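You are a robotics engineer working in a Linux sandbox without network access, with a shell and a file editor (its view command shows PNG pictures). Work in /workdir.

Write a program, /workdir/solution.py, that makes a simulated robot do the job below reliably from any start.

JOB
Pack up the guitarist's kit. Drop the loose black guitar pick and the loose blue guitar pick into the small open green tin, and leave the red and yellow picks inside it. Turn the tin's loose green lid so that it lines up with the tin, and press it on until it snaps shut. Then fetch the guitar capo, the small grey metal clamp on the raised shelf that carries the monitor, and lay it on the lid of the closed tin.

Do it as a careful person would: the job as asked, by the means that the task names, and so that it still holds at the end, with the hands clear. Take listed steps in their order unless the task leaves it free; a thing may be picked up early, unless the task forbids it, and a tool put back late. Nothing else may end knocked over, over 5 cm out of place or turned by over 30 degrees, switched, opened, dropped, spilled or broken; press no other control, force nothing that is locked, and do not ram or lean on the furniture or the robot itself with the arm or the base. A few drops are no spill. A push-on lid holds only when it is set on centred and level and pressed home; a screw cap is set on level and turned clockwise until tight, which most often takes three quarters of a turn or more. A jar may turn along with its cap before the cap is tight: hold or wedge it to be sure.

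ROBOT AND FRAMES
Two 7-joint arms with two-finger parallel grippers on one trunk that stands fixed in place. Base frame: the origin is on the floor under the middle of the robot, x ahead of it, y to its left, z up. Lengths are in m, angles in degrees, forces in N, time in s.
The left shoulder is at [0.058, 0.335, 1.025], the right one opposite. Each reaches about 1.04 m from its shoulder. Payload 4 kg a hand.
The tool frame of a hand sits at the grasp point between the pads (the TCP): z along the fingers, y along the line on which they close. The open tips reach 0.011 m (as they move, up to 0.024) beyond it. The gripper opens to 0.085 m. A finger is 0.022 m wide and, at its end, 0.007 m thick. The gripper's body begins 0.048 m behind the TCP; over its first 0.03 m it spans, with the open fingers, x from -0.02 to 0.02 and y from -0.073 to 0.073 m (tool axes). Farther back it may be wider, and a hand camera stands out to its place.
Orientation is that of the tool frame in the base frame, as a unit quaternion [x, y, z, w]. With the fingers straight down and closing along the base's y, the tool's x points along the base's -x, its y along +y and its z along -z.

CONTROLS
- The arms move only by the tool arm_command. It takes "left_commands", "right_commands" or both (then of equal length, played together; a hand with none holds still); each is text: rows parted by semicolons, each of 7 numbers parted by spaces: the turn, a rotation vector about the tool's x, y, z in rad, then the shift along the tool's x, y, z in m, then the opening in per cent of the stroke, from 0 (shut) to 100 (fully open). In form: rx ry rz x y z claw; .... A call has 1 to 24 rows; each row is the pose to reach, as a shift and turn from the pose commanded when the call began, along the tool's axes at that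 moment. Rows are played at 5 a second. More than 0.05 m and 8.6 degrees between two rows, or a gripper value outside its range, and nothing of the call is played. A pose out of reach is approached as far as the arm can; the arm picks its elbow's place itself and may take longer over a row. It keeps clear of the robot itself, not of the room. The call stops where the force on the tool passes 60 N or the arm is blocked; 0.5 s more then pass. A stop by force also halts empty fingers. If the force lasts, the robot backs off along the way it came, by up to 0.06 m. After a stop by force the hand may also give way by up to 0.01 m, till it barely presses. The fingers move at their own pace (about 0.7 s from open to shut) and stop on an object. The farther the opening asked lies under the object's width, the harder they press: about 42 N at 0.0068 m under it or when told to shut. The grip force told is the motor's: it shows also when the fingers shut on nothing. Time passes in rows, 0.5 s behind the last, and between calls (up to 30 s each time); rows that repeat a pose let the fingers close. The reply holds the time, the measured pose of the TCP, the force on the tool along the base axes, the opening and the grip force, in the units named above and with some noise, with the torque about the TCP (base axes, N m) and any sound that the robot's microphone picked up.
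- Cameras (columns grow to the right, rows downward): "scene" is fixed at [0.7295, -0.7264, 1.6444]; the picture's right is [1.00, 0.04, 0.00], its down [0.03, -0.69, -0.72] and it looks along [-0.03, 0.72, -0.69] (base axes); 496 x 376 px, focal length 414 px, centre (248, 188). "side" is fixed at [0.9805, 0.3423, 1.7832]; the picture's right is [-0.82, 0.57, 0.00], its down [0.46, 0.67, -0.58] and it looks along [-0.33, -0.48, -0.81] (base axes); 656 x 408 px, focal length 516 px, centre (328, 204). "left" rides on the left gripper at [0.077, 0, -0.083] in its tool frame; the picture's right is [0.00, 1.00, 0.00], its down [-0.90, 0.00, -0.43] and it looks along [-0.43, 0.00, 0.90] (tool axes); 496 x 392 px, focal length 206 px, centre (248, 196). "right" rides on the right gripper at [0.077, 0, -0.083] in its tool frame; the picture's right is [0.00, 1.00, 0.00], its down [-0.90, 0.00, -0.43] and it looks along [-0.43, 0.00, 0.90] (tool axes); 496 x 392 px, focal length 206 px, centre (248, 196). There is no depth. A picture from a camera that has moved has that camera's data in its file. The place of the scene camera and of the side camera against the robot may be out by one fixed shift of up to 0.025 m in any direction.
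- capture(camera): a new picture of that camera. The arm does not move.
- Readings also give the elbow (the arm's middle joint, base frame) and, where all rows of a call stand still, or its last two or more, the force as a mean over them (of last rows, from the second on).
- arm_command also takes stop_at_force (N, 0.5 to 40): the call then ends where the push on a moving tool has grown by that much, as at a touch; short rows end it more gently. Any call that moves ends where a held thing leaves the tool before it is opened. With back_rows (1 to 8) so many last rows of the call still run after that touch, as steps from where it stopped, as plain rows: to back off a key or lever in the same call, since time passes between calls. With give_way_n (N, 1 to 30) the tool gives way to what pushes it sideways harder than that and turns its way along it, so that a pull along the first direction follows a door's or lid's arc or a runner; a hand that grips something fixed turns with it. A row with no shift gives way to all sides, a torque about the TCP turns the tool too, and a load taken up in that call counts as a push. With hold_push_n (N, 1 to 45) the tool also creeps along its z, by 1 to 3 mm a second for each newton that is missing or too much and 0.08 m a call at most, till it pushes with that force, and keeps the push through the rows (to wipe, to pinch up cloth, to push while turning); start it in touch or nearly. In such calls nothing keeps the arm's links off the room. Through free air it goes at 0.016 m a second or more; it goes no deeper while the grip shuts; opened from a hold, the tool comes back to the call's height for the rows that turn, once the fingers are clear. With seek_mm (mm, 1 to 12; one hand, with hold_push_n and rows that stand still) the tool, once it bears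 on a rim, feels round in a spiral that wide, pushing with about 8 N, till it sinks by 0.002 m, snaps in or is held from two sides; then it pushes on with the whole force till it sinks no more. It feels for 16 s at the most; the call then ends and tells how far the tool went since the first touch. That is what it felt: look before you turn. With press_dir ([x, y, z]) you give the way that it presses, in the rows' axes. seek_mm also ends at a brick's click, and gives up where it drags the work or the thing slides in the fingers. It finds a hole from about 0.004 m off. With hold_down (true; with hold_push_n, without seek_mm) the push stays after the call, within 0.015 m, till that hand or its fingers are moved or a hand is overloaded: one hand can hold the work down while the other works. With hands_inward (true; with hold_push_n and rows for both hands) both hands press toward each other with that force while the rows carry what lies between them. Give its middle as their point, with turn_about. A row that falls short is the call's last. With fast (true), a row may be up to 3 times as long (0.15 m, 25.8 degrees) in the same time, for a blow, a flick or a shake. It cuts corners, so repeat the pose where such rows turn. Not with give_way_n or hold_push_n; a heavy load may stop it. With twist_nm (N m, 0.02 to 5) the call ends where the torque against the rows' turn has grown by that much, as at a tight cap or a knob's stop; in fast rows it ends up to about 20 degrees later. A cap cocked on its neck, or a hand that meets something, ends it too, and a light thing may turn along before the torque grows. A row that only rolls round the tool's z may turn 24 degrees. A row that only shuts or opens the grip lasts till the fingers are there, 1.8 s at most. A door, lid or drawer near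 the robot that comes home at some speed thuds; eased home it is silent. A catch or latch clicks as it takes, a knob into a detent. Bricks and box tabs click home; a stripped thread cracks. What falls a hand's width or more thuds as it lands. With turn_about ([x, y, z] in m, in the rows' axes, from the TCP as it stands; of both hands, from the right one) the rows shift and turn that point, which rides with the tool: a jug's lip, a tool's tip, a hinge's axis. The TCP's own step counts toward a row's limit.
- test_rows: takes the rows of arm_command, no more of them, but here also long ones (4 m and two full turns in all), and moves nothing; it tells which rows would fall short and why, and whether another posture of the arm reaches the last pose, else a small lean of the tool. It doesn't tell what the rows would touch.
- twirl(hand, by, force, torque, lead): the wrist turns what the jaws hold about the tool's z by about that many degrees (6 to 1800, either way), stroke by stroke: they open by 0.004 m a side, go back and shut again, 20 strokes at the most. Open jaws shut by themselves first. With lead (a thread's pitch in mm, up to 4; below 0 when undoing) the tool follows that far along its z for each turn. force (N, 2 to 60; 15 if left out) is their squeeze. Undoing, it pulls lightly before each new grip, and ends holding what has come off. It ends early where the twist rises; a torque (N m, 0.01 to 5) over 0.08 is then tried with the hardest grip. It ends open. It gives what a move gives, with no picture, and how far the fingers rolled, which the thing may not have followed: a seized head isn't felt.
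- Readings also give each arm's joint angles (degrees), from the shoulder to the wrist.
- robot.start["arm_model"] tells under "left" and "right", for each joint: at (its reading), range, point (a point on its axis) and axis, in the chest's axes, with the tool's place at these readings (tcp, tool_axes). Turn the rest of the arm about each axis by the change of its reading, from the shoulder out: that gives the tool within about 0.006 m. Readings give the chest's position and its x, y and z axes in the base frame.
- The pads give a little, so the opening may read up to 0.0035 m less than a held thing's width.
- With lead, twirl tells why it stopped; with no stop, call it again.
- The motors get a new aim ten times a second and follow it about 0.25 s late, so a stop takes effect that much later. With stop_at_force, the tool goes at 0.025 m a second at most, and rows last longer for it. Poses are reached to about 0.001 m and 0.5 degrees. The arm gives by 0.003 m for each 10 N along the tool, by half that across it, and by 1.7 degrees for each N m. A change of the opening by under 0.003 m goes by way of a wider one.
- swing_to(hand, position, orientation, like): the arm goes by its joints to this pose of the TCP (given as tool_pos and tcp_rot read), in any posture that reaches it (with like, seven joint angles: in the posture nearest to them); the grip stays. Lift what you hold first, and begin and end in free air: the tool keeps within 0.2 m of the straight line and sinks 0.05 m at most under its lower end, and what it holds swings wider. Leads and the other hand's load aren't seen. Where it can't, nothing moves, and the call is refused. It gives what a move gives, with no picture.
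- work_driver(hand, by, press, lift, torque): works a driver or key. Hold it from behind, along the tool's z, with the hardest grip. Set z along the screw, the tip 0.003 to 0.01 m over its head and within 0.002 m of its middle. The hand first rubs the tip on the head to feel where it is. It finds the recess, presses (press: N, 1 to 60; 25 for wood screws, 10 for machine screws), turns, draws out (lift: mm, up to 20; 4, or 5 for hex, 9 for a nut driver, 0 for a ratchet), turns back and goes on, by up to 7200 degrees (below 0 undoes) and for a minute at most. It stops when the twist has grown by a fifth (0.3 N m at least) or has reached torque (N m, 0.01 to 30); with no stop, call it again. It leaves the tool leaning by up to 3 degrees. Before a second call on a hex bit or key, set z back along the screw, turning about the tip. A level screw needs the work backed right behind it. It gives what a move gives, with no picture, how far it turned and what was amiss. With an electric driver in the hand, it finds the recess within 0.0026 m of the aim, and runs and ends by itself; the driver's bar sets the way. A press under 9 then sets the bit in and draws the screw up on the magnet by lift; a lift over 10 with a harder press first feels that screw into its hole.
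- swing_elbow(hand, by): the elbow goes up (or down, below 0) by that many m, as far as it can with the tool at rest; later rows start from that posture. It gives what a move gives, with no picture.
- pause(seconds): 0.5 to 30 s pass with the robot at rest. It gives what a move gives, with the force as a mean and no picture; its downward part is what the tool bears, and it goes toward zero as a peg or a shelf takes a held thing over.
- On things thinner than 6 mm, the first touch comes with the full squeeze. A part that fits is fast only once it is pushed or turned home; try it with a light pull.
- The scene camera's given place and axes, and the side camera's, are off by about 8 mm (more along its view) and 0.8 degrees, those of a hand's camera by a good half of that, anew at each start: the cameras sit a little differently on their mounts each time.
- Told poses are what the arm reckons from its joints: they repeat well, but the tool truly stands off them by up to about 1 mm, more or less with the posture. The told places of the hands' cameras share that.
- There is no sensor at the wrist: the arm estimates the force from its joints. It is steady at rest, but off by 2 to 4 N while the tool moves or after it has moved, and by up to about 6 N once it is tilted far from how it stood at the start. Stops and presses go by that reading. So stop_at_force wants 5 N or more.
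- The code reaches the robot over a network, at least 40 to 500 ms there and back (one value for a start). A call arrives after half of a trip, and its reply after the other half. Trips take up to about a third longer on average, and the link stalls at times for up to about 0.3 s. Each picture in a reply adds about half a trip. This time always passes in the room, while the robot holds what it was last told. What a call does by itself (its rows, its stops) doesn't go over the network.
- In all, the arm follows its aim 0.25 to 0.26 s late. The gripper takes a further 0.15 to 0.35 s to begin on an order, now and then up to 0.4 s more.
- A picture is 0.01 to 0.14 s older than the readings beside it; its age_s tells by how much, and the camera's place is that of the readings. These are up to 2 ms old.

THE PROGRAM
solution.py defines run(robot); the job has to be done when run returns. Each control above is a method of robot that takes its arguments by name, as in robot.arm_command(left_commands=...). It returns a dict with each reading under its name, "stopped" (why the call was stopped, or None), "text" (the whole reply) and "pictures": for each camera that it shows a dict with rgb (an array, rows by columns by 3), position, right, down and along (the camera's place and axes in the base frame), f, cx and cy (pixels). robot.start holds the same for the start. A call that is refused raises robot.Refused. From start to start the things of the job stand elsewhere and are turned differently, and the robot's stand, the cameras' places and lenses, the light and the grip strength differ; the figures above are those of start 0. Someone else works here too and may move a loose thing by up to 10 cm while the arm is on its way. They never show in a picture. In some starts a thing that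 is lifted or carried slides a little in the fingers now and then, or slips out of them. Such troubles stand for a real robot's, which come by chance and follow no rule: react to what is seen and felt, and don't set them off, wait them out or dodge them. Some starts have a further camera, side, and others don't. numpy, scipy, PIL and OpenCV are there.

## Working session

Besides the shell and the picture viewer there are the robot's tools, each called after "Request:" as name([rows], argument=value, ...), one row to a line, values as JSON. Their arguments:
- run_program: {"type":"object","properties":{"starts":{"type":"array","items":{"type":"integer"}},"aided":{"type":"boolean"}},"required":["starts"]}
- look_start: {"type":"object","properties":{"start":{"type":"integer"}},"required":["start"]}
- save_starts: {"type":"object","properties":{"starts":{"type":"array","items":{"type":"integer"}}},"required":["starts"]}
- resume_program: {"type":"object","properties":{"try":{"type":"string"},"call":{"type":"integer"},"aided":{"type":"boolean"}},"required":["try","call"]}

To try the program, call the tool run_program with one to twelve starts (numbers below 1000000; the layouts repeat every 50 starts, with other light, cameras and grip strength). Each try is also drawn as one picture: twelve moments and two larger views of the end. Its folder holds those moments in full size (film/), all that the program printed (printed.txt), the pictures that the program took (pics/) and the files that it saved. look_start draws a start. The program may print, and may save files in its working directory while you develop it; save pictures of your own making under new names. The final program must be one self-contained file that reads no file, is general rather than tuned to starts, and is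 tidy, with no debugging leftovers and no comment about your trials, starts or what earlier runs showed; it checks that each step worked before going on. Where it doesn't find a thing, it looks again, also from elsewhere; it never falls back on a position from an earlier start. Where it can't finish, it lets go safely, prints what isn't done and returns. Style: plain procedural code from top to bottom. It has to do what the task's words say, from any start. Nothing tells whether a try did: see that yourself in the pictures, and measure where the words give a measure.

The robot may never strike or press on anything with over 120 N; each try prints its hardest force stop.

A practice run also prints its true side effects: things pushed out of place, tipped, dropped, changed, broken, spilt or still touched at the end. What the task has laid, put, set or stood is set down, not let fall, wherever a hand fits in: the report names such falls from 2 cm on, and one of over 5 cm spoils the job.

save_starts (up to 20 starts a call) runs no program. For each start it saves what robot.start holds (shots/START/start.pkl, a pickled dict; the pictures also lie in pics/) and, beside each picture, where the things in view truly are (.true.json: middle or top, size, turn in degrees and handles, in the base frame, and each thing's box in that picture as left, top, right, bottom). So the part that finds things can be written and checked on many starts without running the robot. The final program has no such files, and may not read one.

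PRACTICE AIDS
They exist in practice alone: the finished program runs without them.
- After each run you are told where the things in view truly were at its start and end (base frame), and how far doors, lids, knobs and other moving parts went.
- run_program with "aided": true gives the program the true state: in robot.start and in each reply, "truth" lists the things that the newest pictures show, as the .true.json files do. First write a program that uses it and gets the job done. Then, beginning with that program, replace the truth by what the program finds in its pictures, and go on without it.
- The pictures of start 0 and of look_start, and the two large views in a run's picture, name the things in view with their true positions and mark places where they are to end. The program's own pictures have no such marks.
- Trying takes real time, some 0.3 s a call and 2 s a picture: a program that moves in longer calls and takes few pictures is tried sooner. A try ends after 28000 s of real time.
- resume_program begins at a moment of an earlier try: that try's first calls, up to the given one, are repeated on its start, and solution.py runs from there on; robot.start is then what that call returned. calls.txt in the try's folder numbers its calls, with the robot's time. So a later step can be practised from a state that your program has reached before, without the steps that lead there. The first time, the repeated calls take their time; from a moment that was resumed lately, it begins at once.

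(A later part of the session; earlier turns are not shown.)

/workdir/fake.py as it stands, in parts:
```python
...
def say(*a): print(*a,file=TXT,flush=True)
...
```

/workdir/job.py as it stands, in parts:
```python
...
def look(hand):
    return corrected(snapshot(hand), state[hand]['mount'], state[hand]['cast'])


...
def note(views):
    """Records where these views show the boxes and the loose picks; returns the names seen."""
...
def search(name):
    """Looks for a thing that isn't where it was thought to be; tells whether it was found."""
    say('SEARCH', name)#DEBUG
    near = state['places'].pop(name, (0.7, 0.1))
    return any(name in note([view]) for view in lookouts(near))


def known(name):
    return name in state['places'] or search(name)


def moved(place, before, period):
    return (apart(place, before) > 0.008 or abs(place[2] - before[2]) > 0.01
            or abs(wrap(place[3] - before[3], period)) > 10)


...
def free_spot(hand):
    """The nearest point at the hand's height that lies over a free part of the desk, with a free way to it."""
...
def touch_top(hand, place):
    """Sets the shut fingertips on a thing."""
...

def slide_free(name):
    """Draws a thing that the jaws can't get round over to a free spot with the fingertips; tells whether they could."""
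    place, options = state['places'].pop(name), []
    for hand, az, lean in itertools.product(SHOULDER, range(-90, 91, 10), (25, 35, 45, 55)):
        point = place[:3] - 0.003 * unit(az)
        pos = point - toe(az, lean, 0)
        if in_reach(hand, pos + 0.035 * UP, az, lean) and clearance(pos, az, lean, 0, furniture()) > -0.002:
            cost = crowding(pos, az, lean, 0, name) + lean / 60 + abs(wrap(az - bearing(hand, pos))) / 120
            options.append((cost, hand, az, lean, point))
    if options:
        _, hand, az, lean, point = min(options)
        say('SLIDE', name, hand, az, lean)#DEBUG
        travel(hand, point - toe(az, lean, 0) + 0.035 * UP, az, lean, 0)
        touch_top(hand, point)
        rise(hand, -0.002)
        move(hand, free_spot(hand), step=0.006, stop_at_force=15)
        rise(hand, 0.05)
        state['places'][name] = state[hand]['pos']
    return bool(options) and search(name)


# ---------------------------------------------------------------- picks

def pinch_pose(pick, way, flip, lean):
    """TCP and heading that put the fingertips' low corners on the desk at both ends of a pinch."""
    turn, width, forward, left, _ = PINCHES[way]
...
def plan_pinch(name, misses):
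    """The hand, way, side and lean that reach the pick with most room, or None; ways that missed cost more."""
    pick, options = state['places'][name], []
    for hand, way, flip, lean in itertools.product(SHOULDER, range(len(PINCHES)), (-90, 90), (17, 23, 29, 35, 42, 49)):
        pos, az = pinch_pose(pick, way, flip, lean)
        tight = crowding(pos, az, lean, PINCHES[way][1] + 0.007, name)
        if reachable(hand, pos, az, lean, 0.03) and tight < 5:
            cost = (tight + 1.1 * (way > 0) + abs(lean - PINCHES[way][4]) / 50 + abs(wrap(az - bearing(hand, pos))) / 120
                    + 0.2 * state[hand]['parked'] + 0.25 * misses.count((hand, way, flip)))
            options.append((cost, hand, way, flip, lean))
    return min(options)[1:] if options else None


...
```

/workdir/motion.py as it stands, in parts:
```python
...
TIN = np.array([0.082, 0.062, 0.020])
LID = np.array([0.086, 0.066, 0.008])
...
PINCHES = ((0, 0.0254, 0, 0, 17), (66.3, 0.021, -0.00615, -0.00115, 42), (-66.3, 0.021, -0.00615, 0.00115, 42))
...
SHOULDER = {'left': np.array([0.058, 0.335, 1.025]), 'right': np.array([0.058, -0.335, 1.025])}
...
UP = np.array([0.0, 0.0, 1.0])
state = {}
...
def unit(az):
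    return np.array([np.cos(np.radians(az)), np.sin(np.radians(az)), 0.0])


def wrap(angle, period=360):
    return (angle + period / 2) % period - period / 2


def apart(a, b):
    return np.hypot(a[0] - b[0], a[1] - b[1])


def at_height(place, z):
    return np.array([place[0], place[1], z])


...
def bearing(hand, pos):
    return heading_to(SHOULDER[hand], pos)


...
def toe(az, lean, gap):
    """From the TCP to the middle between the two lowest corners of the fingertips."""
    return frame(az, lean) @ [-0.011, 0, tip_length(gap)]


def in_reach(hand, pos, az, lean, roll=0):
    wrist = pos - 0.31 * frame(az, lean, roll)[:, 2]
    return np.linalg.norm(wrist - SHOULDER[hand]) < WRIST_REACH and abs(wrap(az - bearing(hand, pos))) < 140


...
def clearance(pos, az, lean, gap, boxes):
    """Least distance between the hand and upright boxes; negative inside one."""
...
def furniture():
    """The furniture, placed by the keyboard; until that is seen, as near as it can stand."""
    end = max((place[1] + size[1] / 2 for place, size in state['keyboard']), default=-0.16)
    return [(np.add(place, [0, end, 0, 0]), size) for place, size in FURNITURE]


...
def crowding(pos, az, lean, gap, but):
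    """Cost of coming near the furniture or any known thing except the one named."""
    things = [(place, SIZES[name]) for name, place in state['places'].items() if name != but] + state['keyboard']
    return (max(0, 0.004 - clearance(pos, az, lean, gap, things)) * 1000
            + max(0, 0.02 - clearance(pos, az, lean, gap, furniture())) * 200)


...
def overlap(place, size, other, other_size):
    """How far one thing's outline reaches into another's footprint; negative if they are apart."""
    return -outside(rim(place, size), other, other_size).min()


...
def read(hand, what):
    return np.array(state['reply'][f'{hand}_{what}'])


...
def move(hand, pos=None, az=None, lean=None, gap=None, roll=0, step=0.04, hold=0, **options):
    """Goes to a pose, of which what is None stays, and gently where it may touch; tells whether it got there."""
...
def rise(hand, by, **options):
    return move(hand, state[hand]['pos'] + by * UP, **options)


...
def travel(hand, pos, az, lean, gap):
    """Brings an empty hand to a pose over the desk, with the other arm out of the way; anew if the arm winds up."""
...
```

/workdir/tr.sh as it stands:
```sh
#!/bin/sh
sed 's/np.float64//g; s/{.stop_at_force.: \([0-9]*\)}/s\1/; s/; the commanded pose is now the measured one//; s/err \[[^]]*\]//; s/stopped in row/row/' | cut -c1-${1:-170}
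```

```bash
cd /workdir; cat fake.py; cat exp.sh build.sh; cat runs/085_start21/printed.txt | head -40; ./tr.sh 170 < runs/085_start21/trace.txt | grep -A14 SLIDE | grep -v 'lid\|tin' | cut -c1-130 | head -70
```

```text
import pickle,sys
np.set_printoptions(precision=4,suppress=True,linewidth=200)
LOG=[]; TXT=open('trace.txt','w')
def say(*a): print(*a,file=TXT,flush=True)
def trace(hand,goal,options):
    r=state['reply']; ax=goal[1]; az=np.degrees(np.arctan2(ax[0,1],-ax[1,1])); goal=np.array([*goal[0],az,np.degrees(np.arctan2(ax[:,2]@unit(az),-ax[2,2]))])
    if r.get('truth'): state['truth']=r['truth']
    extra=[l for l in r['text'].split('\n') if not l.startswith(('left','right','chest','time','stopped'))]
    st=r['stopped'] and ('TOUCH' if 'as much as was asked' in r['stopped'] else r['stopped'][:110])
    say('  %s t=%.0f'%(hand[0],r['time']),goal[:3],'%.0f %.0f'%tuple(goal[3:]),'err',((tcp(hand)-goal[:3])*1000).round(1),'F',r[hand+'_force'],'g',r[hand+'_finger_gap'],r[hand+'_finger_force'],st or '',extra or '',{k:v for k,v in options.items() if k!='press_dir'} or '','J',[round(a) for a in r[hand+'_joint angles']])
def log_view(hand,picture,reply):
    if 'heard' in reply.get('text',''): say('CAPTURE HEARD',reply['text'])
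    f=sys._getframe(2); tag=f.f_code.co_name
    if tag=='look': tag=f.f_back.f_code.co_name
    if tag=='look_past_capo': tag='bring_capo'
    LOG.append(dict(pic=picture,hand=hand,tag=tag,gap=float(read(hand,'finger_gap')),force=float(read(hand,'finger_force')),pose=tool_pose(hand),truth=state.get('truth'),mount=state[hand].get('mount'),cast=state[hand].get('cast'),places={k:v.copy() for k,v in state['places'].items()}))
    say('LOOK',len(LOG)-1,hand,tag)
def report(seen):
    for n,p in seen.items():
        msg=''
        ts=[t for t in state.get('truth') or [] if t['name']=={'tin':'pick tin','lid':'tin lid','closed tin':'tin lid','capo':'guitar capo'}.get(n,'guitar pick')]
        if ts and p is not None:
            t=min(ts,key=lambda t:apart(t['centre'],p)); pick=t['name']=='guitar pick'
            msg='off %s z %.1f turn %.1f tilt %s'%(((p[:2]-t['centre'][:2])*1000).round(1),(p[2]-t['foot_top_z'][1])*1000,wrap(p[3]-t['yaw']+(90 if pick else -90),360 if pick or n=='capo' else 180),t['tilt'])
        say('   saw',n,p,msg)
def dump(): pickle.dump(LOG,open('log.pkl','wb'))
#!/bin/sh
cd /workdir; cat motion.py fake.py seeing.py job.py $1 > solution.py; python3 -m py_compile solution.py
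#!/bin/sh
cd /workdir
if [ "$1" = final ]; then cat motion.py seeing.py job.py | grep -v '#DEBUG$' | sed 's/#FINAL //' > solution.py
else cat motion.py fake.py seeing.py job.py > solution.py; fi
python3 -m py_compile solution.py && wc -l solution.py
  slid [0.8083 0.4102] -> [0.7964 0.3705]
wall slides 1 ('left', 1, 90, 42)
  slid [0.8675 0.4045] -> [0.8309 0.3808]
  slid [0.8309 0.3808] -> [0.8157 0.3682]
  slid [0.8157 0.3682] -> [0.8009 0.3554]
corner slides 3 ('left', 1, 90, 42)
rack slides 0 ('left', 0, 90, 49)
Done.
SLIDE blue left 40 55
  l t=111 [0.7957 0.3996 0.89  ] 40 55  F [-0.7, 0.8, 2.3] g 0.0 27.1    J [36, 59, 49, 85, 18, 12, -75]
  l t=113 [0.7957 0.3996 0.879 ] 40 55  F [-0.9, 0.9, 1.2] g 0.0 27.0    J [36, 61, 49, 85, 17, 11, -76]
  l t=114 [0.7957 0.3996 0.879 ] 40 55  F [-1.0, 1.0, 1.4] g 0.0 27.7    J [36, 61, 49, 85, 17, 11, -76]
  l t=116 [0.7957 0.3993 0.856 ] 40 55  F [2.3, -0.3, 1.7] g 0.0 27.2   s8 J [36, 64, 50, 86, 16, 10, -77]
  l t=118 [0.7957 0.3993 0.838 ] 40 55  F [0.3, 0.2, 2.3] g 0.0 34.1 TOUCH  s5 J [36, 65, 50, 85, 16, 9, -78]
  l t=119 [0.7961 0.3993 0.8424] 40 55  F [-0.3, 0.5, 4.9] g 0.0 34.0    J [36, 65, 51, 86, 16, 8, -78]
  l t=123 [0.78   0.34   0.8424] 40 55  F [0.1, 1.8, 4.5] g 0.0 27.2   s15 J [44, 66, 53, 86, 13, 13, -80]
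  l t=124 [0.78   0.34   0.8924] 40 55  F [-0.3, 1.8, 1.5] g 0.0 27.3    J [43, 60, 52, 86, 14, 17, -76]
SEARCH blue
  l t=127 [0.68  0.25  0.955] -0 30  F [-0.3, 1.2, 1.3] g 0.0853 0.1    J [6, 30, -6, 93, 17, 29, -23]
LOOK 8 left lookouts
   saw blue [  0.7964   0.3705   0.8212 -79.5   ] off [ 2.4 -0.5] z 0.2 turn -1.5 tilt 0
--
SLIDE blue left 60 55
  l t=153 [0.8593 0.3903 0.89  ] 60 55  F [-0.9, 0.9, 1.4] g 0.0 31.8    J [25, 73, 43, 41, 14, 56, -83]
  l t=154 [0.8593 0.3903 0.879 ] 60 55  F [0.4, 1.2, -0.5] g 0.0 31.6    J [26, 74, 44, 41, 14, 55, -84]
  l t=156 [0.8593 0.3903 0.879 ] 60 55  F [0.7, 1.2, -0.6] g 0.0 31.7    J [26, 74, 44, 41, 14, 55, -84]
  l t=158 [0.86   0.3903 0.856 ] 60 55  F [-0.9, 2.6, 0.3] g 0.0 31.7   s8 J [26, 76, 44, 41, 14, 54, -85]
  l t=160 [0.86   0.3903 0.838 ] 60 55  F [-0.9, 1.4, 1.3] g 0.0 33.5 TOUCH  s5 J [26, 77, 44, 41, 14, 54, -86]
  l t=161 [0.8598 0.3905 0.8424] 60 55  F [-1.9, 1.4, 3.1] g 0.0 33.9    J [26, 77, 44, 41, 14, 54, -86]
  l t=166 [0.78   0.34   0.8424] 60 55  F [0.8, 1.2, 3.2] g 0.0 31.1   s15 J [39, 70, 47, 64, 16, 45, -94]
  l t=167 [0.78   0.34   0.8924] 60 55  F [0.7, 0.0, -0.4] g 0.0 31.2    J [39, 66, 47, 64, 16, 48, -90]
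SEARCH blue
  l t=170 [0.68  0.25  0.955] -0 30  F [-1.4, 0.5, 1.4] g 0.0853 0.0    J [6, 30, -6, 93, 16, 29, -22]
LOOK 10 left lookouts
   saw black [  0.8112  -0.0416   0.8212 122.625 ] off [-1.8  1.4] z 0.2 turn -1.4 tilt 0
--
SLIDE blue left 40 45
  l t=175 [0.8215 0.373  0.89  ] 40 45  F [-0.7, 0.8, 0.7] g 0.0 32.4    J [24, 56, 32, 70, 17, 29, -65]
  l t=176 [0.8215 0.373  0.881 ] 40 45  F [-0.6, -0.1, 0.8] g 0.0 31.6    J [25, 56, 32, 71, 17, 28, -65]
  l t=178 [0.8215 0.373  0.881 ] 40 45  F [-0.7, -0.3, 0.6] g 0.0 32.2    J [25, 56, 32, 71, 17, 28, -65]
  l t=180 [0.8217 0.3728 0.858 ] 40 45  F [0.1, 0.0, 2.3] g 0.0 32.3   s8 J [25, 59, 33, 71, 16, 26, -67]
  l t=182 [0.8217 0.3728 0.84  ] 40 45  F [-0.8, 0.1, 3.6] g 0.0 33.8 TOUCH  s5 J [25, 60, 33, 71, 16, 25, -67]
  l t=183 [0.8218 0.3729 0.8446] 40 45  F [-0.2, 0.8, 5.3] g 0.0 33.7    J [25, 60, 34, 72, 16, 25, -68]
  l t=186 [0.78   0.34   0.8446] 40 45  F [0.5, 0.0, 3.3] g 0.0 31.6   s15 J [33, 58, 38, 81, 16, 22, -72]
  l t=188 [0.78   0.34   0.8946] 40 45  F [-0.4, 0.0, 1.6] g 0.0 32.0    J [32, 52, 36, 79, 17, 27, -68]
SEARCH blue
  l t=190 [0.68  0.25  0.955] -0 30  F [0.3, -0.8, 1.0] g 0.0853 0.2    J [7, 30, -4, 93, 14, 29, -21]
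LOOK 11 left lookouts
   saw blue [  0.8157   0.3682   0.8212 -83.25  ] off [1.7 0.2] z 0.2 turn -1.2 tilt 0
SLIDE blue left 40 35
  l t=194 [0.8097 0.3632 0.89  ] 40 35  F [-0.2, 0.2, -1.0] g 0.0 35.7    J [16, 54, 21, 63, 12, 42, -55]
  l t=196 [0.8097 0.3632 0.8822] 40 35  F [-0.1, 0.6, -0.5] g 0.0 35.5    J [17, 54, 21, 64, 12, 40, -56]
  l t=197 [0.8097 0.3632 0.8822] 40 35  F [-0.1, 0.7, -0.3] g 0.0 35.4    J [17, 54, 21, 64, 12, 40, -56]
  l t=199 [0.8104 0.3629 0.8592] 40 35  F [0.1, 0.5, 1.4] g 0.0 35.0   s8 J [17, 56, 21, 65, 12, 38, -57]
  l t=202 [0.8104 0.3629 0.8412] 40 35  F [-0.2, 0.5, 2.4] g 0.0 33.8 TOUCH  s5 J [17, 57, 22, 65, 12, 37, -57]
  l t=202 [0.8104 0.3631 0.8458] 40 35  F [-0.6, 0.6, 4.0] g 0.0 33.6    J [17, 57, 22, 65, 12, 37, -57]
  l t=205 [0.78   0.34   0.8458] 40 35  F [2.6, 1.4, 5.6] g 0.0 35.5   s15 J [22, 54, 24, 73, 13, 33, -61]
  l t=206 [0.78   0.34   0.8958] 40 35  F [1.5, -0.6, 0.9] g 0.0 35.3    J [21, 50, 23, 70, 13, 39, -58]
SEARCH blue
  l t=209 [0.68  0.25  0.955] -0 30  F [-2.1, -0.4, 1.4] g 0.0848 0.1    J [8, 30, -3, 92, 14, 29, -20]
LOOK 12 left lookouts
   saw blue [  0.8009   0.3554   0.8212 -83.25  ] off [ 1.9 -0.6] z 0.2 turn -1.2 tilt 0
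--
SLIDE blue left 50 55
ROUTE [array([ 0.1025,  0.3269, -0.005 ])] True
  l t=388 [0.8332 0.4053 0.89  ] 50 55  F [-2.9, -0.5, 0.9] g 0.0 35.5   s8 J [36, 72, 65, 66, -17, 33, -57]
  l t=389 [0.8332 0.4053 0.879 ] 50 55  F [-2.1, 1.1, 0.8] g 0.0 35.3    J [36, 73, 64, 66, -17, 32, -58]
  l t=391 [0.8332 0.4053 0.879 ] 50 55  F [-1.8, 1.6, 1.0] g 0.0 35.4    J [36, 73, 64, 66, -17, 32, -58]
  l t=393 [0.8343 0.4047 0.856 ] 50 55  F [0.3, 1.5, 1.7] g 0.0 35.5   s8 J [36, 75, 64, 66, -18, 31, -59]
  l t=395 [0.8343 0.4047 0.838 ] 50 55  F [-1.0, 0.9, 2.7] g 0.0 33.9 TOUCH  s5 J [36, 76, 64, 66, -18, 30, -60]
  l t=396 [0.834  0.4049 0.8418] 50 55  F [-1.5, 1.6, 4.5] g 0.0 33.8    J [36, 76, 64, 66, -18, 30, -60]
  l t=401 [0.78   0.34   0.8418] 50 55  F [-0.8, 1.2, 4.9] g 0.0 35.6   s15 J [47, 75, 66, 77, -18, 29, -64]
  l t=402 [0.78   0.34   0.8918] 50 55  F [0.3, -0.3, 1.5] g 0.0 35.3    J [48, 70, 67, 76, -16, 32, -61]
SEARCH blue
  l t=404 [0.68  0.25  0.955] -0 30  F [-1.3, 0.9, 2.9] g 0.0848 0.0    J [20, 29, 16, 94, -8, 28, -3]
LOOK 22 left lookouts
```

```bash
cd /workdir; python3 - <<'E'
s=open('job.py').read()
a=s.index('def slide_free(name):'); b=s.index('# ---------------------------------------------------------------- picks')
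new='''def slide_free(name):
    """Draws a thing that the jaws can't get round over to a free spot with the fingertips; tells whether they could."""
    place, options = state['places'][name], []
    for hand, az, lean, past in itertools.product(SHOULDER, range(-90, 91, 10), (25, 35, 45, 55), (0.005, 0.002, -0.001)):
        pos = place[:3] + past * unit(az) - toe(az, lean, 0)
        if in_reach(hand, pos + 0.035 * UP, az, lean) and clearance(pos, az, lean, 0, furniture()) > -0.002:
            cost = crowding(pos, az, lean, 0, name) + lean / 60 + abs(wrap(az - bearing(hand, pos))) / 120
            options.append((cost - 150 * past, hand, az, lean, past))
    if not options:
        return False
    _, hand, az, lean, past = min(options)
    say('SLIDE', name, hand, az, lean, past)#DEBUG
    travel(hand, place[:3] - 0.06 * unit(az) - toe(az, lean, 0) + 0.035 * UP, az, lean, 0)
    view = look(hand)
    if name in note([view]) and moved(state['places'][name], place, 180):
        return True
    touch_top(hand, state['places'].pop(name)[:3] + past * unit(az))
    rise(hand, -0.004)
    move(hand, free_spot(hand), step=0.006, stop_at_force=15)
    rise(hand, 0.05)
    state['places'][name] = state[hand]['pos']
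    return search(name)


'''
s=s[:a]+new+s[b:]
open('job.py','w').write(s)
E
grep -n 'def touch_top' -A8 job.py
```

```text
131:def touch_top(hand, place):
132-    """Sets the shut fingertips on a thing."""
133-    az, lean = state[hand]['az'], state[hand]['lean']
134-    pos = place[:3] - toe(az, lean, 0)
135-    move(hand, gap=0, hold=2)
136-    move(hand, aim(hand, pos) + 0.012 * UP, az, lean, stop_at_force=8)
137-    feel_down(hand, at_height(state[hand]['pos'], pos[2] - 0.006))
138-
139-
```

```bash
cd /workdir; python3 - <<'E'
s=open('job.py').read()
a=s.index('def slide_free(name):'); b=s.index('# ---------------------------------------------------------------- picks')
new='''def plan_slide(name):
    """The hand, heading and lean that get the fingertips onto a thing, and how far past its middle; or None."""
    options = []
    for hand, az, lean, past in itertools.product(SHOULDER, range(-90, 91, 10), (25, 35, 45, 55), (5, 2, -1)):
        pos = state['places'][name][:3] + past / 1000 * unit(az) - toe(az, lean, 0)
        if in_reach(hand, pos + 0.035 * UP, az, lean) and clearance(pos, az, lean, 0, furniture()) > -0.002:
            cost = crowding(pos, az, lean, 0, name) + lean / 60 + abs(wrap(az - bearing(hand, pos))) / 120 - past / 7
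            options.append((cost, hand, az, lean, past / 1000))
    return min(options)[1:] if options else None


def slide_free(name):
    """One go at drawing a hemmed-in thing to a free spot with the fingertips; tells whether it is worth going on."""
    expected, plan = state['places'][name], plan_slide(name)
    say('SLIDE', name, plan)#DEBUG
    if plan is None:
        return False
    hand, az, lean, past = plan
    above = expected[:3] + past * unit(az) - toe(az, lean, 0) + 0.035 * UP
    travel(hand, above - 0.06 * unit(az), az, lean, 0)
    note([look(hand)])
    if moved(state['places'][name], expected, 180):
        return True
    move(hand, above)
    touch_top(hand, state['places'][name][:3] + past * unit(az))
    rise(hand, -0.004)
    del state['places'][name]
    move(hand, free_spot(hand), step=0.006, stop_at_force=15)
    rise(hand, 0.05)
    state['places'][name] = state[hand]['pos']
    return search(name)


'''
s=s[:a]+new+s[b:]
s=s.replace('''            cost = (tight + 1.1 * (way > 0) + abs(lean - PINCHES[way][4]) / 50 + abs(wrap(az - bearing(hand, pos))) / 120
                    + 0.2 * state[hand]['parked'] + 0.25 * misses.count((hand, way, flip)))''','''            cost = (tight + 1.1 * (way > 0) + abs(lean - PINCHES[way][4]) / 50 + 0.2 * state[hand]['parked']
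                    + abs(wrap(az - bearing(hand, pos))) / 120 + 0.25 * misses.count((hand, way, flip)))''')
open('job.py','w').write(s)
E
./exp.sh e27.py; awk 'length>120' motion.py job.py seeing.py | grep -v DEBUG
```

```text
(no output)
```

Request:
run_program(starts=[6,21,3,30], aided=true)

```text
start 6: the program ran to its end; ended at 474 s after 261 calls; force stops 0; side effects: none; picture: runs/086_start6/film.png
truly, at the start (base frame, m): guitar pick middle [0.646, -0.012, 0.821], turned -169.0 degrees; pick tin middle [0.684, 0.073, 0.83], turned -24.0 degrees; guitar pick middle [0.756, 0.315, 0.821], turned -25.0 degrees; guitar capo middle [0.988, -0.308, 0.987], turned -93.0 degrees; tin lid middle [0.63, 0.2, 0.824], turned -90.0 degrees
truly, at the end (base frame, m): guitar pick middle [0.685, 0.076, 0.826], turned -90.0 degrees; pick tin middle [0.692, 0.078, 0.83], turned -25.0 degrees; guitar pick middle [0.687, 0.077, 0.827], turned -89.0 degrees; guitar capo middle [0.695, 0.08, 0.852], turned -69.0 degrees; tin lid middle [0.692, 0.078, 0.838], turned -25.0 degrees; gel wrist rest middle [0.596, -0.61, 0.828]; pop filter middle [0.378, -0.865, 1.02], turned to -0.0 degrees (shut 0.0, open -60.0); keypad zero key middle [0.71, -0.472, 0.827], slid to -0.0 (shut 0.0, open 0.002); down arrow key middle [0.71, -0.421, 0.827], slid to -0.0 (shut 0.0, open 0.002); back arrow key middle [0.71, -0.403, 0.827], slid to -0.0 (shut 0.0, open 0.002); second ctrl key middle [0.71, -0.376, 0.827], slid to -0.0 (shut 0.0, open 0.002); keypad enter key middle [0.719, -0.517, 0.827], slid to -0.0 (shut 0.0, open 0.002); second fn key middle [0.71, -0.353, 0.827], slid to -0.0 (shut 0.0, open 0.002); up arrow key middle [0.728, -0.421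, 0.827], slid to -0.0 (shut 0.0, open 0.002); menu key middle [0.71, -0.332, 0.827], slid to -0.0 (shut 0.0, open 0.002); second shift key middle [0.728, -0.364, 0.827], slid to -0.0 (shut 0.0, open 0.002)
truly, parts that move: forward arrow key slides from 0 (shut) to 2 (open) mm: -0 at the start, -0 to -0 on the way, -0 at the end; keypad zero key slides from 0 (shut) to 2 (open) mm: -0 at the start, -0 to -0 on the way, -0 at the end; down arrow key slides from 0 (shut) to 2 (open) mm: -0 at the start, -0 to -0 on the way, -0 at the end; back arrow key slides from 0 (shut) to 2 (open) mm: -0 at the start, -0 to -0 on the way, -0 at the end; keypad dot key slides from 0 (shut) to 2 (open) mm: -0 at the start, -0 to -0 on the way, -0 at the end; second ctrl key slides from 0 (shut) to 2 (open) mm: -0 at the start, -0 to -0 on the way, -0 at the end; second fn key slides from 0 (shut) to 2 (open) mm: -0 at the start, -0 to -0 on the way, -0 at the end; pop filter turns from 0 (shut) to -60 (open) degrees: -0 at the start, -0 to -0 on the way, -0 at the end
  slid [0.8544 0.4108] -> [0.7914 0.3517]
wall slides 1 ('left', 1, 90, 42)
  slid [0.8702 0.4057] -> [0.7878 0.3481]
corner slides 1 ('left', 1, 90, 42)
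  slid [0.9048 0.3176] -> [0.8513 0.2931]
rack slides 1 ('left', 0, 90, 29)
Done.

start 21: the program ran to its end; ended at 557 s after 255 calls; force stops 0; side effects: none; picture: runs/086_start21/film.png
truly, at the start (base frame, m): guitar pick middle [0.813, -0.043, 0.821], turned -146.0 degrees; pick tin middle [0.734, 0.078, 0.83], turned -112.0 degrees; guitar pick middle [0.888, 0.33, 0.821], turned 3.0 degrees; guitar capo middle [0.988, -0.308, 0.987], turned -93.0 degrees; tin lid middle [0.63, 0.2, 0.824], turned -90.0 degrees
truly, at the end (base frame, m): guitar pick middle [0.739, 0.083, 0.826], turned -146.0 degrees; pick tin middle [0.74, 0.083, 0.83], turned -111.0 degrees; guitar pick middle [0.735, 0.082, 0.827], turned -88.0 degrees; guitar capo middle [0.739, 0.087, 0.852], turned -50.0 degrees; tin lid middle [0.74, 0.083, 0.838], turned -111.0 degrees; gel wrist rest middle [0.596, -0.61, 0.828]; pop filter middle [0.378, -0.865, 1.02], turned to -0.0 degrees (shut 0.0, open -60.0); second shift key middle [0.728, -0.364, 0.827], slid to -0.0 (shut 0.0, open 0.002); instant print middle [0.825, 0.472, 0.981], turned -86.0 degrees
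truly, parts that move: back arrow key slides from 0 (shut) to 2 (open) mm: -0 at the start, -0 to -0 on the way, -0 at the end; second ctrl key slides from 0 (shut) to 2 (open) mm: -0 at the start, -0 to -0 on the way, -0 at the end; pop filter turns from 0 (shut) to -60 (open) degrees: -0 at the start, -0 to -0 on the way, -0 at the end; second fn key slides from 0 (shut) to 2 (open) mm: -0 at the start, -0 to -0 on the way, -0 at the end; menu key slides from 0 (shut) to 2 (open) mm: -0 at the start, -0 to -0 on the way, -0 at the end; second shift key slides from 0 (shut) to 2 (open) mm: -0 at the start, -0 to -0 on the way, -0 at the end; second alt key slides from 0 (shut) to 2 (open) mm: -0 at the start, -0 to -0 on the way, -0 at the end; slash key slides from 0 (shut) to 2 (open) mm: -0 at the start, -0 to -0 on the way, -0 at the end
  slid [0.809  0.4121] -> [0.7915 0.3537]
wall slides 1 ('left', 1, 90, 42)
  slid [0.8722 0.4087] -> [0.793  0.3542]
corner slides 1 ('left', 1, 90, 42)
  slid [0.9045 0.3192] -> [0.872 0.302]
rack slides 1 ('left', 0, 90, 42)
Done.

start 3: the program ran to its end; ended at 545 s after 252 calls; force stops 0; side effects: none; picture: runs/086_start3/film.png
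truly, at the start (base frame, m): guitar pick middle [0.754, 0.016, 0.821], turned -174.0 degrees; pick tin middle [0.737, -0.06, 0.83], turned 130.0 degrees; guitar pick middle [0.657, 0.281, 0.821], turned 22.0 degrees; guitar capo middle [0.988, -0.358, 0.987], turned -93.0 degrees; tin lid middle [0.63, 0.15, 0.824], turned -90.0 degrees
truly, at the end (base frame, m): guitar pick middle [0.748, -0.054, 0.826], turned 138.0 degrees; pick tin middle [0.744, -0.061, 0.83], turned 130.0 degrees; guitar pick middle [0.742, -0.059, 0.826], turned -30.0 degrees; guitar capo middle [0.748, -0.059, 0.852], turned -80.0 degrees; tin lid middle [0.744, -0.061, 0.838], turned -50.0 degrees; gel wrist rest middle [0.596, -0.66, 0.828]; back arrow key middle [0.71, -0.453, 0.827], slid to -0.0 (shut 0.0, open 0.002); down arrow key middle [0.71, -0.471, 0.827], slid to -0.0 (shut 0.0, open 0.002); forward arrow key middle [0.71, -0.49, 0.827], slid to -0.0 (shut 0.0, open 0.002); second ctrl key middle [0.71, -0.426, 0.827], slid to -0.0 (shut 0.0, open 0.002); second fn key middle [0.71, -0.403, 0.827], slid to -0.0 (shut 0.0, open 0.002); keypad zero key middle [0.71, -0.522, 0.827], slid to -0.0 (shut 0.0, open 0.002); menu key middle [0.71, -0.382, 0.827], slid to -0.0 (shut 0.0, open 0.002); keypad dot key middle [0.71, -0.549, 0.827], slid to -0.0 (shut 0.0, open 0.002); second alt key middle [0.71, -0.359, 0.827], slid to -0.0 (shut 0.0, open 0.002); up arrow key middle [0.728, -0.471, 0.827], slid to -0.0 (shut 0.0, open 0.002)
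truly, parts that move: back arrow key slides from 0 (shut) to 2 (open) mm: -0 at the start, -0 to -0 on the way, -0 at the end; second ctrl key slides from 0 (shut) to 2 (open) mm: -0 at the start, -0 to -0 on the way, -0 at the end; down arrow key slides from 0 (shut) to 2 (open) mm: -0 at the start, -0 to -0 on the way, -0 at the end; forward arrow key slides from 0 (shut) to 2 (open) mm: -0 at the start, -0 to -0 on the way, -0 at the end; second fn key slides from 0 (shut) to 2 (open) mm: -0 at the start, -0 to -0 on the way, -0 at the end; menu key slides from 0 (shut) to 2 (open) mm: -0 at the start, -0 to -0 on the way, -0 at the end; keypad zero key slides from 0 (shut) to 2 (open) mm: -0 at the start, -0 to -0 on the way, -0 at the end; second alt key slides from 0 (shut) to 2 (open) mm: -0 at the start, -0 to -0 on the way, -0 at the end
  slid [0.7853 0.363 ] -> [0.7876 0.2929]
wall slides 1 ('left', 0, 90, 17)
  slid [0.8721 0.3564] -> [0.7926 0.2936]
corner slides 1 ('left', 0, 90, 17)
rack slides 0 ('left', 0, 90, 49)
Done.

start 30: the program ran to its end; ended at 493 s after 260 calls; force stops 0; side effects: none; picture: runs/086_start30/film.png
truly, at the start (base frame, m): guitar pick middle [0.744, -0.029, 0.821], turned 117.0 degrees; pick tin middle [0.608, 0.032, 0.83], turned 16.0 degrees; guitar pick middle [0.747, 0.155, 0.821], turned 62.0 degrees; guitar capo middle [0.988, -0.308, 0.987], turned -93.0 degrees; tin lid middle [0.63, 0.2, 0.824], turned -90.0 degrees
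truly, at the end (base frame, m): guitar pick middle [0.618, 0.032, 0.825], turned 151.0 degrees; pick tin middle [0.617, 0.032, 0.83], turned 17.0 degrees; guitar pick middle [0.617, 0.031, 0.827], turned -29.0 degrees; guitar capo middle [0.619, 0.035, 0.853], turned -69.0 degrees; tin lid middle [0.618, 0.032, 0.839], turned -163.0 degrees; gel wrist rest middle [0.596, -0.61, 0.828]; pop filter middle [0.378, -0.865, 1.02], turned to -0.0 degrees (shut 0.0, open -60.0); second shift key middle [0.728, -0.364, 0.827], slid to -0.0 (shut 0.0, open 0.002); second alt key middle [0.71, -0.309, 0.827], slid to -0.0 (shut 0.0, open 0.002); instant print middle [0.825, 0.472, 0.981], turned -86.0 degrees; slash key middle [0.728, -0.33, 0.827], slid to -0.0 (shut 0.0, open 0.002)
truly, parts that move: forward arrow key slides from 0 (shut) to 2 (open) mm: -0 at the start, -0 to -0 on the way, -0 at the end; keypad zero key slides from 0 (shut) to 2 (open) mm: -0 at the start, -0 to -0 on the way, -0 at the end; down arrow key slides from 0 (shut) to 2 (open) mm: -0 at the start, -0 to -0 on the way, -0 at the end; keypad dot key slides from 0 (shut) to 2 (open) mm: -0 at the start, -0 to -0 on the way, -0 at the end; second ctrl key slides from 0 (shut) to 2 (open) mm: -0 at the start, -0 to -0 on the way, -0 at the end; pop filter turns from 0 (shut) to -60 (open) degrees: -0 at the start, -0 to -0 on the way, -0 at the end; keypad enter key slides from 0 (shut) to 2 (open) mm: -0 at the start, -0 to -0 on the way, -0 at the end; menu key slides from 0 (shut) to 2 (open) mm: -0 at the start, -0 to -0 on the way, -0 at the end
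  slid [0.7893 0.4088] -> [0.7867 0.3491]
wall slides 1 ('left', 0, 90, 23)
  slid [0.8721 0.4058] -> [0.7921 0.352 ]
corner slides 1 ('left', 0, 90, 29)
  slid [0.9055 0.3155] -> [0.8309 0.2821]
rack slides 1 ('left', 0, 90, 42)
Done.
```

```bash
cd /workdir; cat > e28.py <<'E'

def drag(name,target,hand,az,lean):
    for _ in range(3):
        if not known(name): return
        p=state['places'][name]
        if apart(p,target)<0.004: break
        travel(hand,p[:3]-toe(az,lean,0)+0.035*UP,az,lean,0); touch_top(hand,p); rise(hand,-0.003)
        move(hand,state[hand]['pos']+at_height(np.array(target)-p[:2],0),step=0.006,stop_at_force=15); rise(hand,0.05)
        state['places'][name]=state[hand]['pos']; search(name)
    say('PLACED',target,state['places'].get(name))
_close=close_tin
def close_tin():
    lid,tin=state['places']['lid'],state['places']['tin']
    best_=None
    for side in (90,-90):
        d=unit(lid[3]+side)
        for r in np.arange(0.04,0.12,0.001):
            p=lid.copy(); p[:2]=tin[:2]+r*d[:2]
            if max(overlap(p,LID,tin,TIN),overlap(tin,TIN,p,LID))<-0.002: break
        if best_ is None or apart(p,lid)<apart(best_,lid): best_=p
    via=best_[:2]+(best_[:2]-tin[:2])*0.3
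    drag('lid',tuple(via),'left',0,30)
    drag('lid',tuple(best_[:2]),'left',0,30)
    search('tin'); print('gap',overlap(state['places']['lid'],LID,state['places']['tin'],TIN))
    return _close()
E
./exp.sh e28.py
```

```text
(no output)
```

Request:
run_program(starts=[6,21,30,12], aided=true)

```text
start 6: the program ran to its end; ended at 300 s after 180 calls; force stops 0; side effects: none; picture: runs/087_start6/film.png
truly, at the start (base frame, m): guitar pick middle [0.646, -0.012, 0.821], turned -169.0 degrees; pick tin middle [0.684, 0.073, 0.83], turned -24.0 degrees; guitar pick middle [0.756, 0.315, 0.821], turned -25.0 degrees; guitar capo middle [0.988, -0.308, 0.987], turned -93.0 degrees; tin lid middle [0.63, 0.2, 0.824], turned -90.0 degrees
truly, at the end (base frame, m): guitar pick middle [0.694, 0.071, 0.825], turned -147.0 degrees; pick tin middle [0.694, 0.071, 0.83], turned -25.0 degrees; guitar pick middle [0.695, 0.071, 0.827], turned -21.0 degrees; guitar capo middle [0.694, 0.077, 0.853], turned -69.0 degrees; tin lid middle [0.694, 0.071, 0.839], turned -25.0 degrees; gel wrist rest middle [0.596, -0.61, 0.828]; pop filter middle [0.378, -0.865, 1.02], turned to -0.0 degrees (shut 0.0, open -60.0); keypad zero key middle [0.71, -0.472, 0.827], slid to -0.0 (shut 0.0, open 0.002); down arrow key middle [0.71, -0.421, 0.827], slid to -0.0 (shut 0.0, open 0.002); back arrow key middle [0.71, -0.403, 0.827], slid to -0.0 (shut 0.0, open 0.002); second ctrl key middle [0.71, -0.376, 0.827], slid to -0.0 (shut 0.0, open 0.002); keypad enter key middle [0.719, -0.517, 0.827], slid to -0.0 (shut 0.0, open 0.002); second fn key middle [0.71, -0.353, 0.827], slid to -0.0 (shut 0.0, open 0.002); up arrow key middle [0.728,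 -0.421, 0.827], slid to -0.0 (shut 0.0, open 0.002); menu key middle [0.71, -0.332, 0.827], slid to -0.0 (shut 0.0, open 0.002); second shift key middle [0.728, -0.364, 0.827], slid to -0.0 (shut 0.0, open 0.002)
truly, parts that move: forward arrow key slides from 0 (shut) to 2 (open) mm: -0 at the start, -0 to -0 on the way, -0 at the end; keypad zero key slides from 0 (shut) to 2 (open) mm: -0 at the start, -0 to -0 on the way, -0 at the end; down arrow key slides from 0 (shut) to 2 (open) mm: -0 at the start, -0 to -0 on the way, -0 at the end; back arrow key slides from 0 (shut) to 2 (open) mm: -0 at the start, -0 to -0 on the way, -0 at the end; keypad dot key slides from 0 (shut) to 2 (open) mm: -0 at the start, -0 to -0 on the way, -0 at the end; second ctrl key slides from 0 (shut) to 2 (open) mm: -0 at the start, -0 to -0 on the way, -0 at the end; pop filter turns from 0 (shut) to -60 (open) degrees: -0 at the start, -0 to -0 on the way, -0 at the end; second fn key slides from 0 (shut) to 2 (open) mm: -0 at the start, -0 to -0 on the way, -0 at the end
gap -0.007498543816345064
Done.

start 21: the program ran to its end; ended at 325 s after 176 calls; force stops 0; side effects: none; picture: runs/087_start21/film.png
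truly, at the start (base frame, m): guitar pick middle [0.813, -0.043, 0.821], turned -146.0 degrees; pick tin middle [0.734, 0.078, 0.83], turned -112.0 degrees; guitar pick middle [0.888, 0.33, 0.821], turned 3.0 degrees; guitar capo middle [0.988, -0.308, 0.987], turned -93.0 degrees; tin lid middle [0.63, 0.2, 0.824], turned -90.0 degrees
truly, at the end (base frame, m): guitar pick middle [0.74, 0.082, 0.826], turned -151.0 degrees; pick tin middle [0.74, 0.082, 0.83], turned -112.0 degrees; guitar pick middle [0.738, 0.08, 0.827], turned -20.0 degrees; guitar capo middle [0.742, 0.086, 0.853], turned -49.0 degrees; tin lid middle [0.74, 0.082, 0.839], turned -112.0 degrees; gel wrist rest middle [0.596, -0.61, 0.828]; pop filter middle [0.378, -0.865, 1.02], turned to -0.0 degrees (shut 0.0, open -60.0); second shift key middle [0.728, -0.364, 0.827], slid to -0.0 (shut 0.0, open 0.002); instant print middle [0.825, 0.472, 0.981], turned -86.0 degrees
truly, parts that move: back arrow key slides from 0 (shut) to 2 (open) mm: -0 at the start, -0 to -0 on the way, -0 at the end; second ctrl key slides from 0 (shut) to 2 (open) mm: -0 at the start, -0 to -0 on the way, -0 at the end; pop filter turns from 0 (shut) to -60 (open) degrees: -0 at the start, -0 to -0 on the way, -0 at the end; second fn key slides from 0 (shut) to 2 (open) mm: -0 at the start, -0 to -0 on the way, -0 at the end; menu key slides from 0 (shut) to 2 (open) mm: -0 at the start, -0 to -0 on the way, -0 at the end; second shift key slides from 0 (shut) to 2 (open) mm: -0 at the start, -0 to -0 on the way, -0 at the end; second alt key slides from 0 (shut) to 2 (open) mm: -0 at the start, -0 to -0 on the way, -0 at the end; slash key slides from 0 (shut) to 2 (open) mm: -0 at the start, -0 to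 -0 on the way, -0 at the end
gap -0.009266322759981127
Done.

start 30: the program ran to its end; ended at 372 s after 211 calls; force stops 0; side effects: none; picture: runs/087_start30/film.png
truly, at the start (base frame, m): guitar pick middle [0.744, -0.029, 0.821], turned 117.0 degrees; pick tin middle [0.608, 0.032, 0.83], turned 16.0 degrees; guitar pick middle [0.747, 0.155, 0.821], turned 62.0 degrees; guitar capo middle [0.988, -0.308, 0.987], turned -93.0 degrees; tin lid middle [0.63, 0.2, 0.824], turned -90.0 degrees
truly, at the end (base frame, m): guitar pick middle [0.617, 0.032, 0.825], turned 151.0 degrees; pick tin middle [0.617, 0.032, 0.83], turned 17.0 degrees; guitar pick middle [0.617, 0.031, 0.827], turned -28.0 degrees; guitar capo middle [0.617, 0.035, 0.853], turned -69.0 degrees; tin lid middle [0.617, 0.032, 0.839], turned -163.0 degrees; gel wrist rest middle [0.596, -0.61, 0.828]; pop filter middle [0.378, -0.865, 1.02], turned to -0.0 degrees (shut 0.0, open -60.0); second shift key middle [0.728, -0.364, 0.827], slid to -0.0 (shut 0.0, open 0.002); second alt key middle [0.71, -0.309, 0.827], slid to -0.0 (shut 0.0, open 0.002); instant print middle [0.825, 0.472, 0.981], turned -86.0 degrees; slash key middle [0.728, -0.33, 0.827], slid to -0.0 (shut 0.0, open 0.002); enter key middle [0.746, -0.369, 0.827], slid to -0.0 (shut 0.0, open 0.002)
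truly, parts that move: forward arrow key slides from 0 (shut) to 2 (open) mm: -0 at the start, -0 to -0 on the way, -0 at the end; keypad zero key slides from 0 (shut) to 2 (open) mm: -0 at the start, -0 to -0 on the way, -0 at the end; down arrow key slides from 0 (shut) to 2 (open) mm: -0 at the start, -0 to -0 on the way, -0 at the end; keypad dot key slides from 0 (shut) to 2 (open) mm: -0 at the start, -0 to -0 on the way, -0 at the end; second ctrl key slides from 0 (shut) to 2 (open) mm: -0 at the start, -0 to -0 on the way, -0 at the end; pop filter turns from 0 (shut) to -60 (open) degrees: -0 at the start, -0 to -0 on the way, -0 at the end; keypad enter key slides from 0 (shut) to 2 (open) mm: -0 at the start, -0 to -0 on the way, -0 at the end; menu key slides from 0 (shut) to 2 (open) mm: -0 at the start, -0 to -0 on the way, -0 at the end
gap -0.00691628083429114
Done.

start 12: the program ran to its end; ended at 273 s after 172 calls; force stops 0; side effects: none; picture: runs/087_start12/film.png
truly, at the start (base frame, m): guitar pick middle [0.629, 0.037, 0.821], turned -67.0 degrees; pick tin middle [0.808, 0.072, 0.83], turned -103.0 degrees; guitar pick middle [0.798, -0.064, 0.821], turned 59.0 degrees; guitar capo middle [0.988, -0.308, 0.987], turned -93.0 degrees; tin lid middle [0.63, 0.2, 0.824], turned -90.0 degrees
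truly, at the end (base frame, m): guitar pick middle [0.817, 0.07, 0.825], turned -36.0 degrees; pick tin middle [0.813, 0.066, 0.83], turned -103.0 degrees; guitar pick middle [0.813, 0.067, 0.826], turned 28.0 degrees; guitar capo middle [0.813, 0.067, 0.852], turned -49.0 degrees; tin lid middle [0.813, 0.066, 0.838], turned -103.0 degrees; gel wrist rest middle [0.596, -0.61, 0.828]; pop filter middle [0.378, -0.865, 1.02], turned to -0.0 degrees (shut 0.0, open -60.0); keypad enter key middle [0.719, -0.517, 0.827], slid to -0.0 (shut 0.0, open 0.002); second shift key middle [0.728, -0.364, 0.827], slid to -0.0 (shut 0.0, open 0.002); instant print middle [0.825, 0.472, 0.981], turned -86.0 degrees
truly, parts that move: keypad zero key slides from 0 (shut) to 2 (open) mm: -0 at the start, -0 to -0 on the way, -0 at the end; keypad dot key slides from 0 (shut) to 2 (open) mm: -0 at the start, -0 to -0 on the way, -0 at the end; second ctrl key slides from 0 (shut) to 2 (open) mm: -0 at the start, -0 to -0 on the way, -0 at the end; pop filter turns from 0 (shut) to -60 (open) degrees: -0 at the start, -0 to -0 on the way, -0 at the end; keypad enter key slides from 0 (shut) to 2 (open) mm: -0 at the start, -0 to -0 on the way, -0 at the end; menu key slides from 0 (shut) to 2 (open) mm: -0 at the start, -0 to -0 on the way, -0 at the end; second shift key slides from 0 (shut) to 2 (open) mm: -0 at the start, -0 to -0 on the way, -0 at the end; second alt key slides from 0 (shut) to 2 (open) mm: -0 at the start, -0 to -0 on the way, -0 at the end
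gap -0.02928986021843709
Done.
```

```bash
cd /workdir; grep -h 'SLIDE\|^LID\|SNAP\|PLACED' runs/087_start*/trace.txt | cut -c1-150
```

```text
PLACED (np.float64(0.8081721396736655), np.float64(0.16881213744897483)) [ 0.6816  0.1884  0.828  -0.1562]
PLACED (np.float64(0.8081107805182043), np.float64(0.14631222111459613)) [ 0.7164  0.178   0.828  -0.4688]
LID ('left', np.float64(-0.46875), np.float64(-12.5), 22)
SNAP True
PLACED (np.float64(0.7347883385188096), np.float64(0.18290276952741025)) [ 0.6677  0.1922  0.828  -0.4688]
PLACED (np.float64(0.7345919911683152), np.float64(0.15890357271339262)) [ 0.7226  0.1674  0.828  -0.1562]
LID ('left', np.float64(-0.46875), np.float64(-22.1875), 12)
SLIDE lid ('left', -10, 25, 0.005)
LID ('left', np.float64(-0.15625), np.float64(-22.5), 12)
SNAP True
PLACED (np.float64(0.6101544093456855), np.float64(0.14357337577442533)) [ 0.6153  0.148   0.828  -0.4688]
PLACED (np.float64(0.6102918533428351), np.float64(0.11837375059571188)) [ 0.6138  0.1216  0.828  -0.7812]
LID ('left', np.float64(-0.78125), np.float64(-72.5), 27)
SLIDE lid ('right', 40, 25, 0.005)
LID ('left', np.float64(-0.3125), np.float64(-72.96875), 12)
SNAP True
PLACED (np.float64(0.6853048868258032), np.float64(0.1827370842748244)) [ 0.6643  0.1893  0.828  -0.1562]
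PLACED (np.float64(0.685234528327541), np.float64(0.1569371802114035)) [ 0.6833  0.1634  0.828  -0.1562]
LID ('left', np.float64(-0.3125), np.float64(64.84375), 17)
SLIDE lid ('right', 40, 25, 0.005)
LID ('left', np.float64(0.0), np.float64(64.21875), 12)
SNAP True
```

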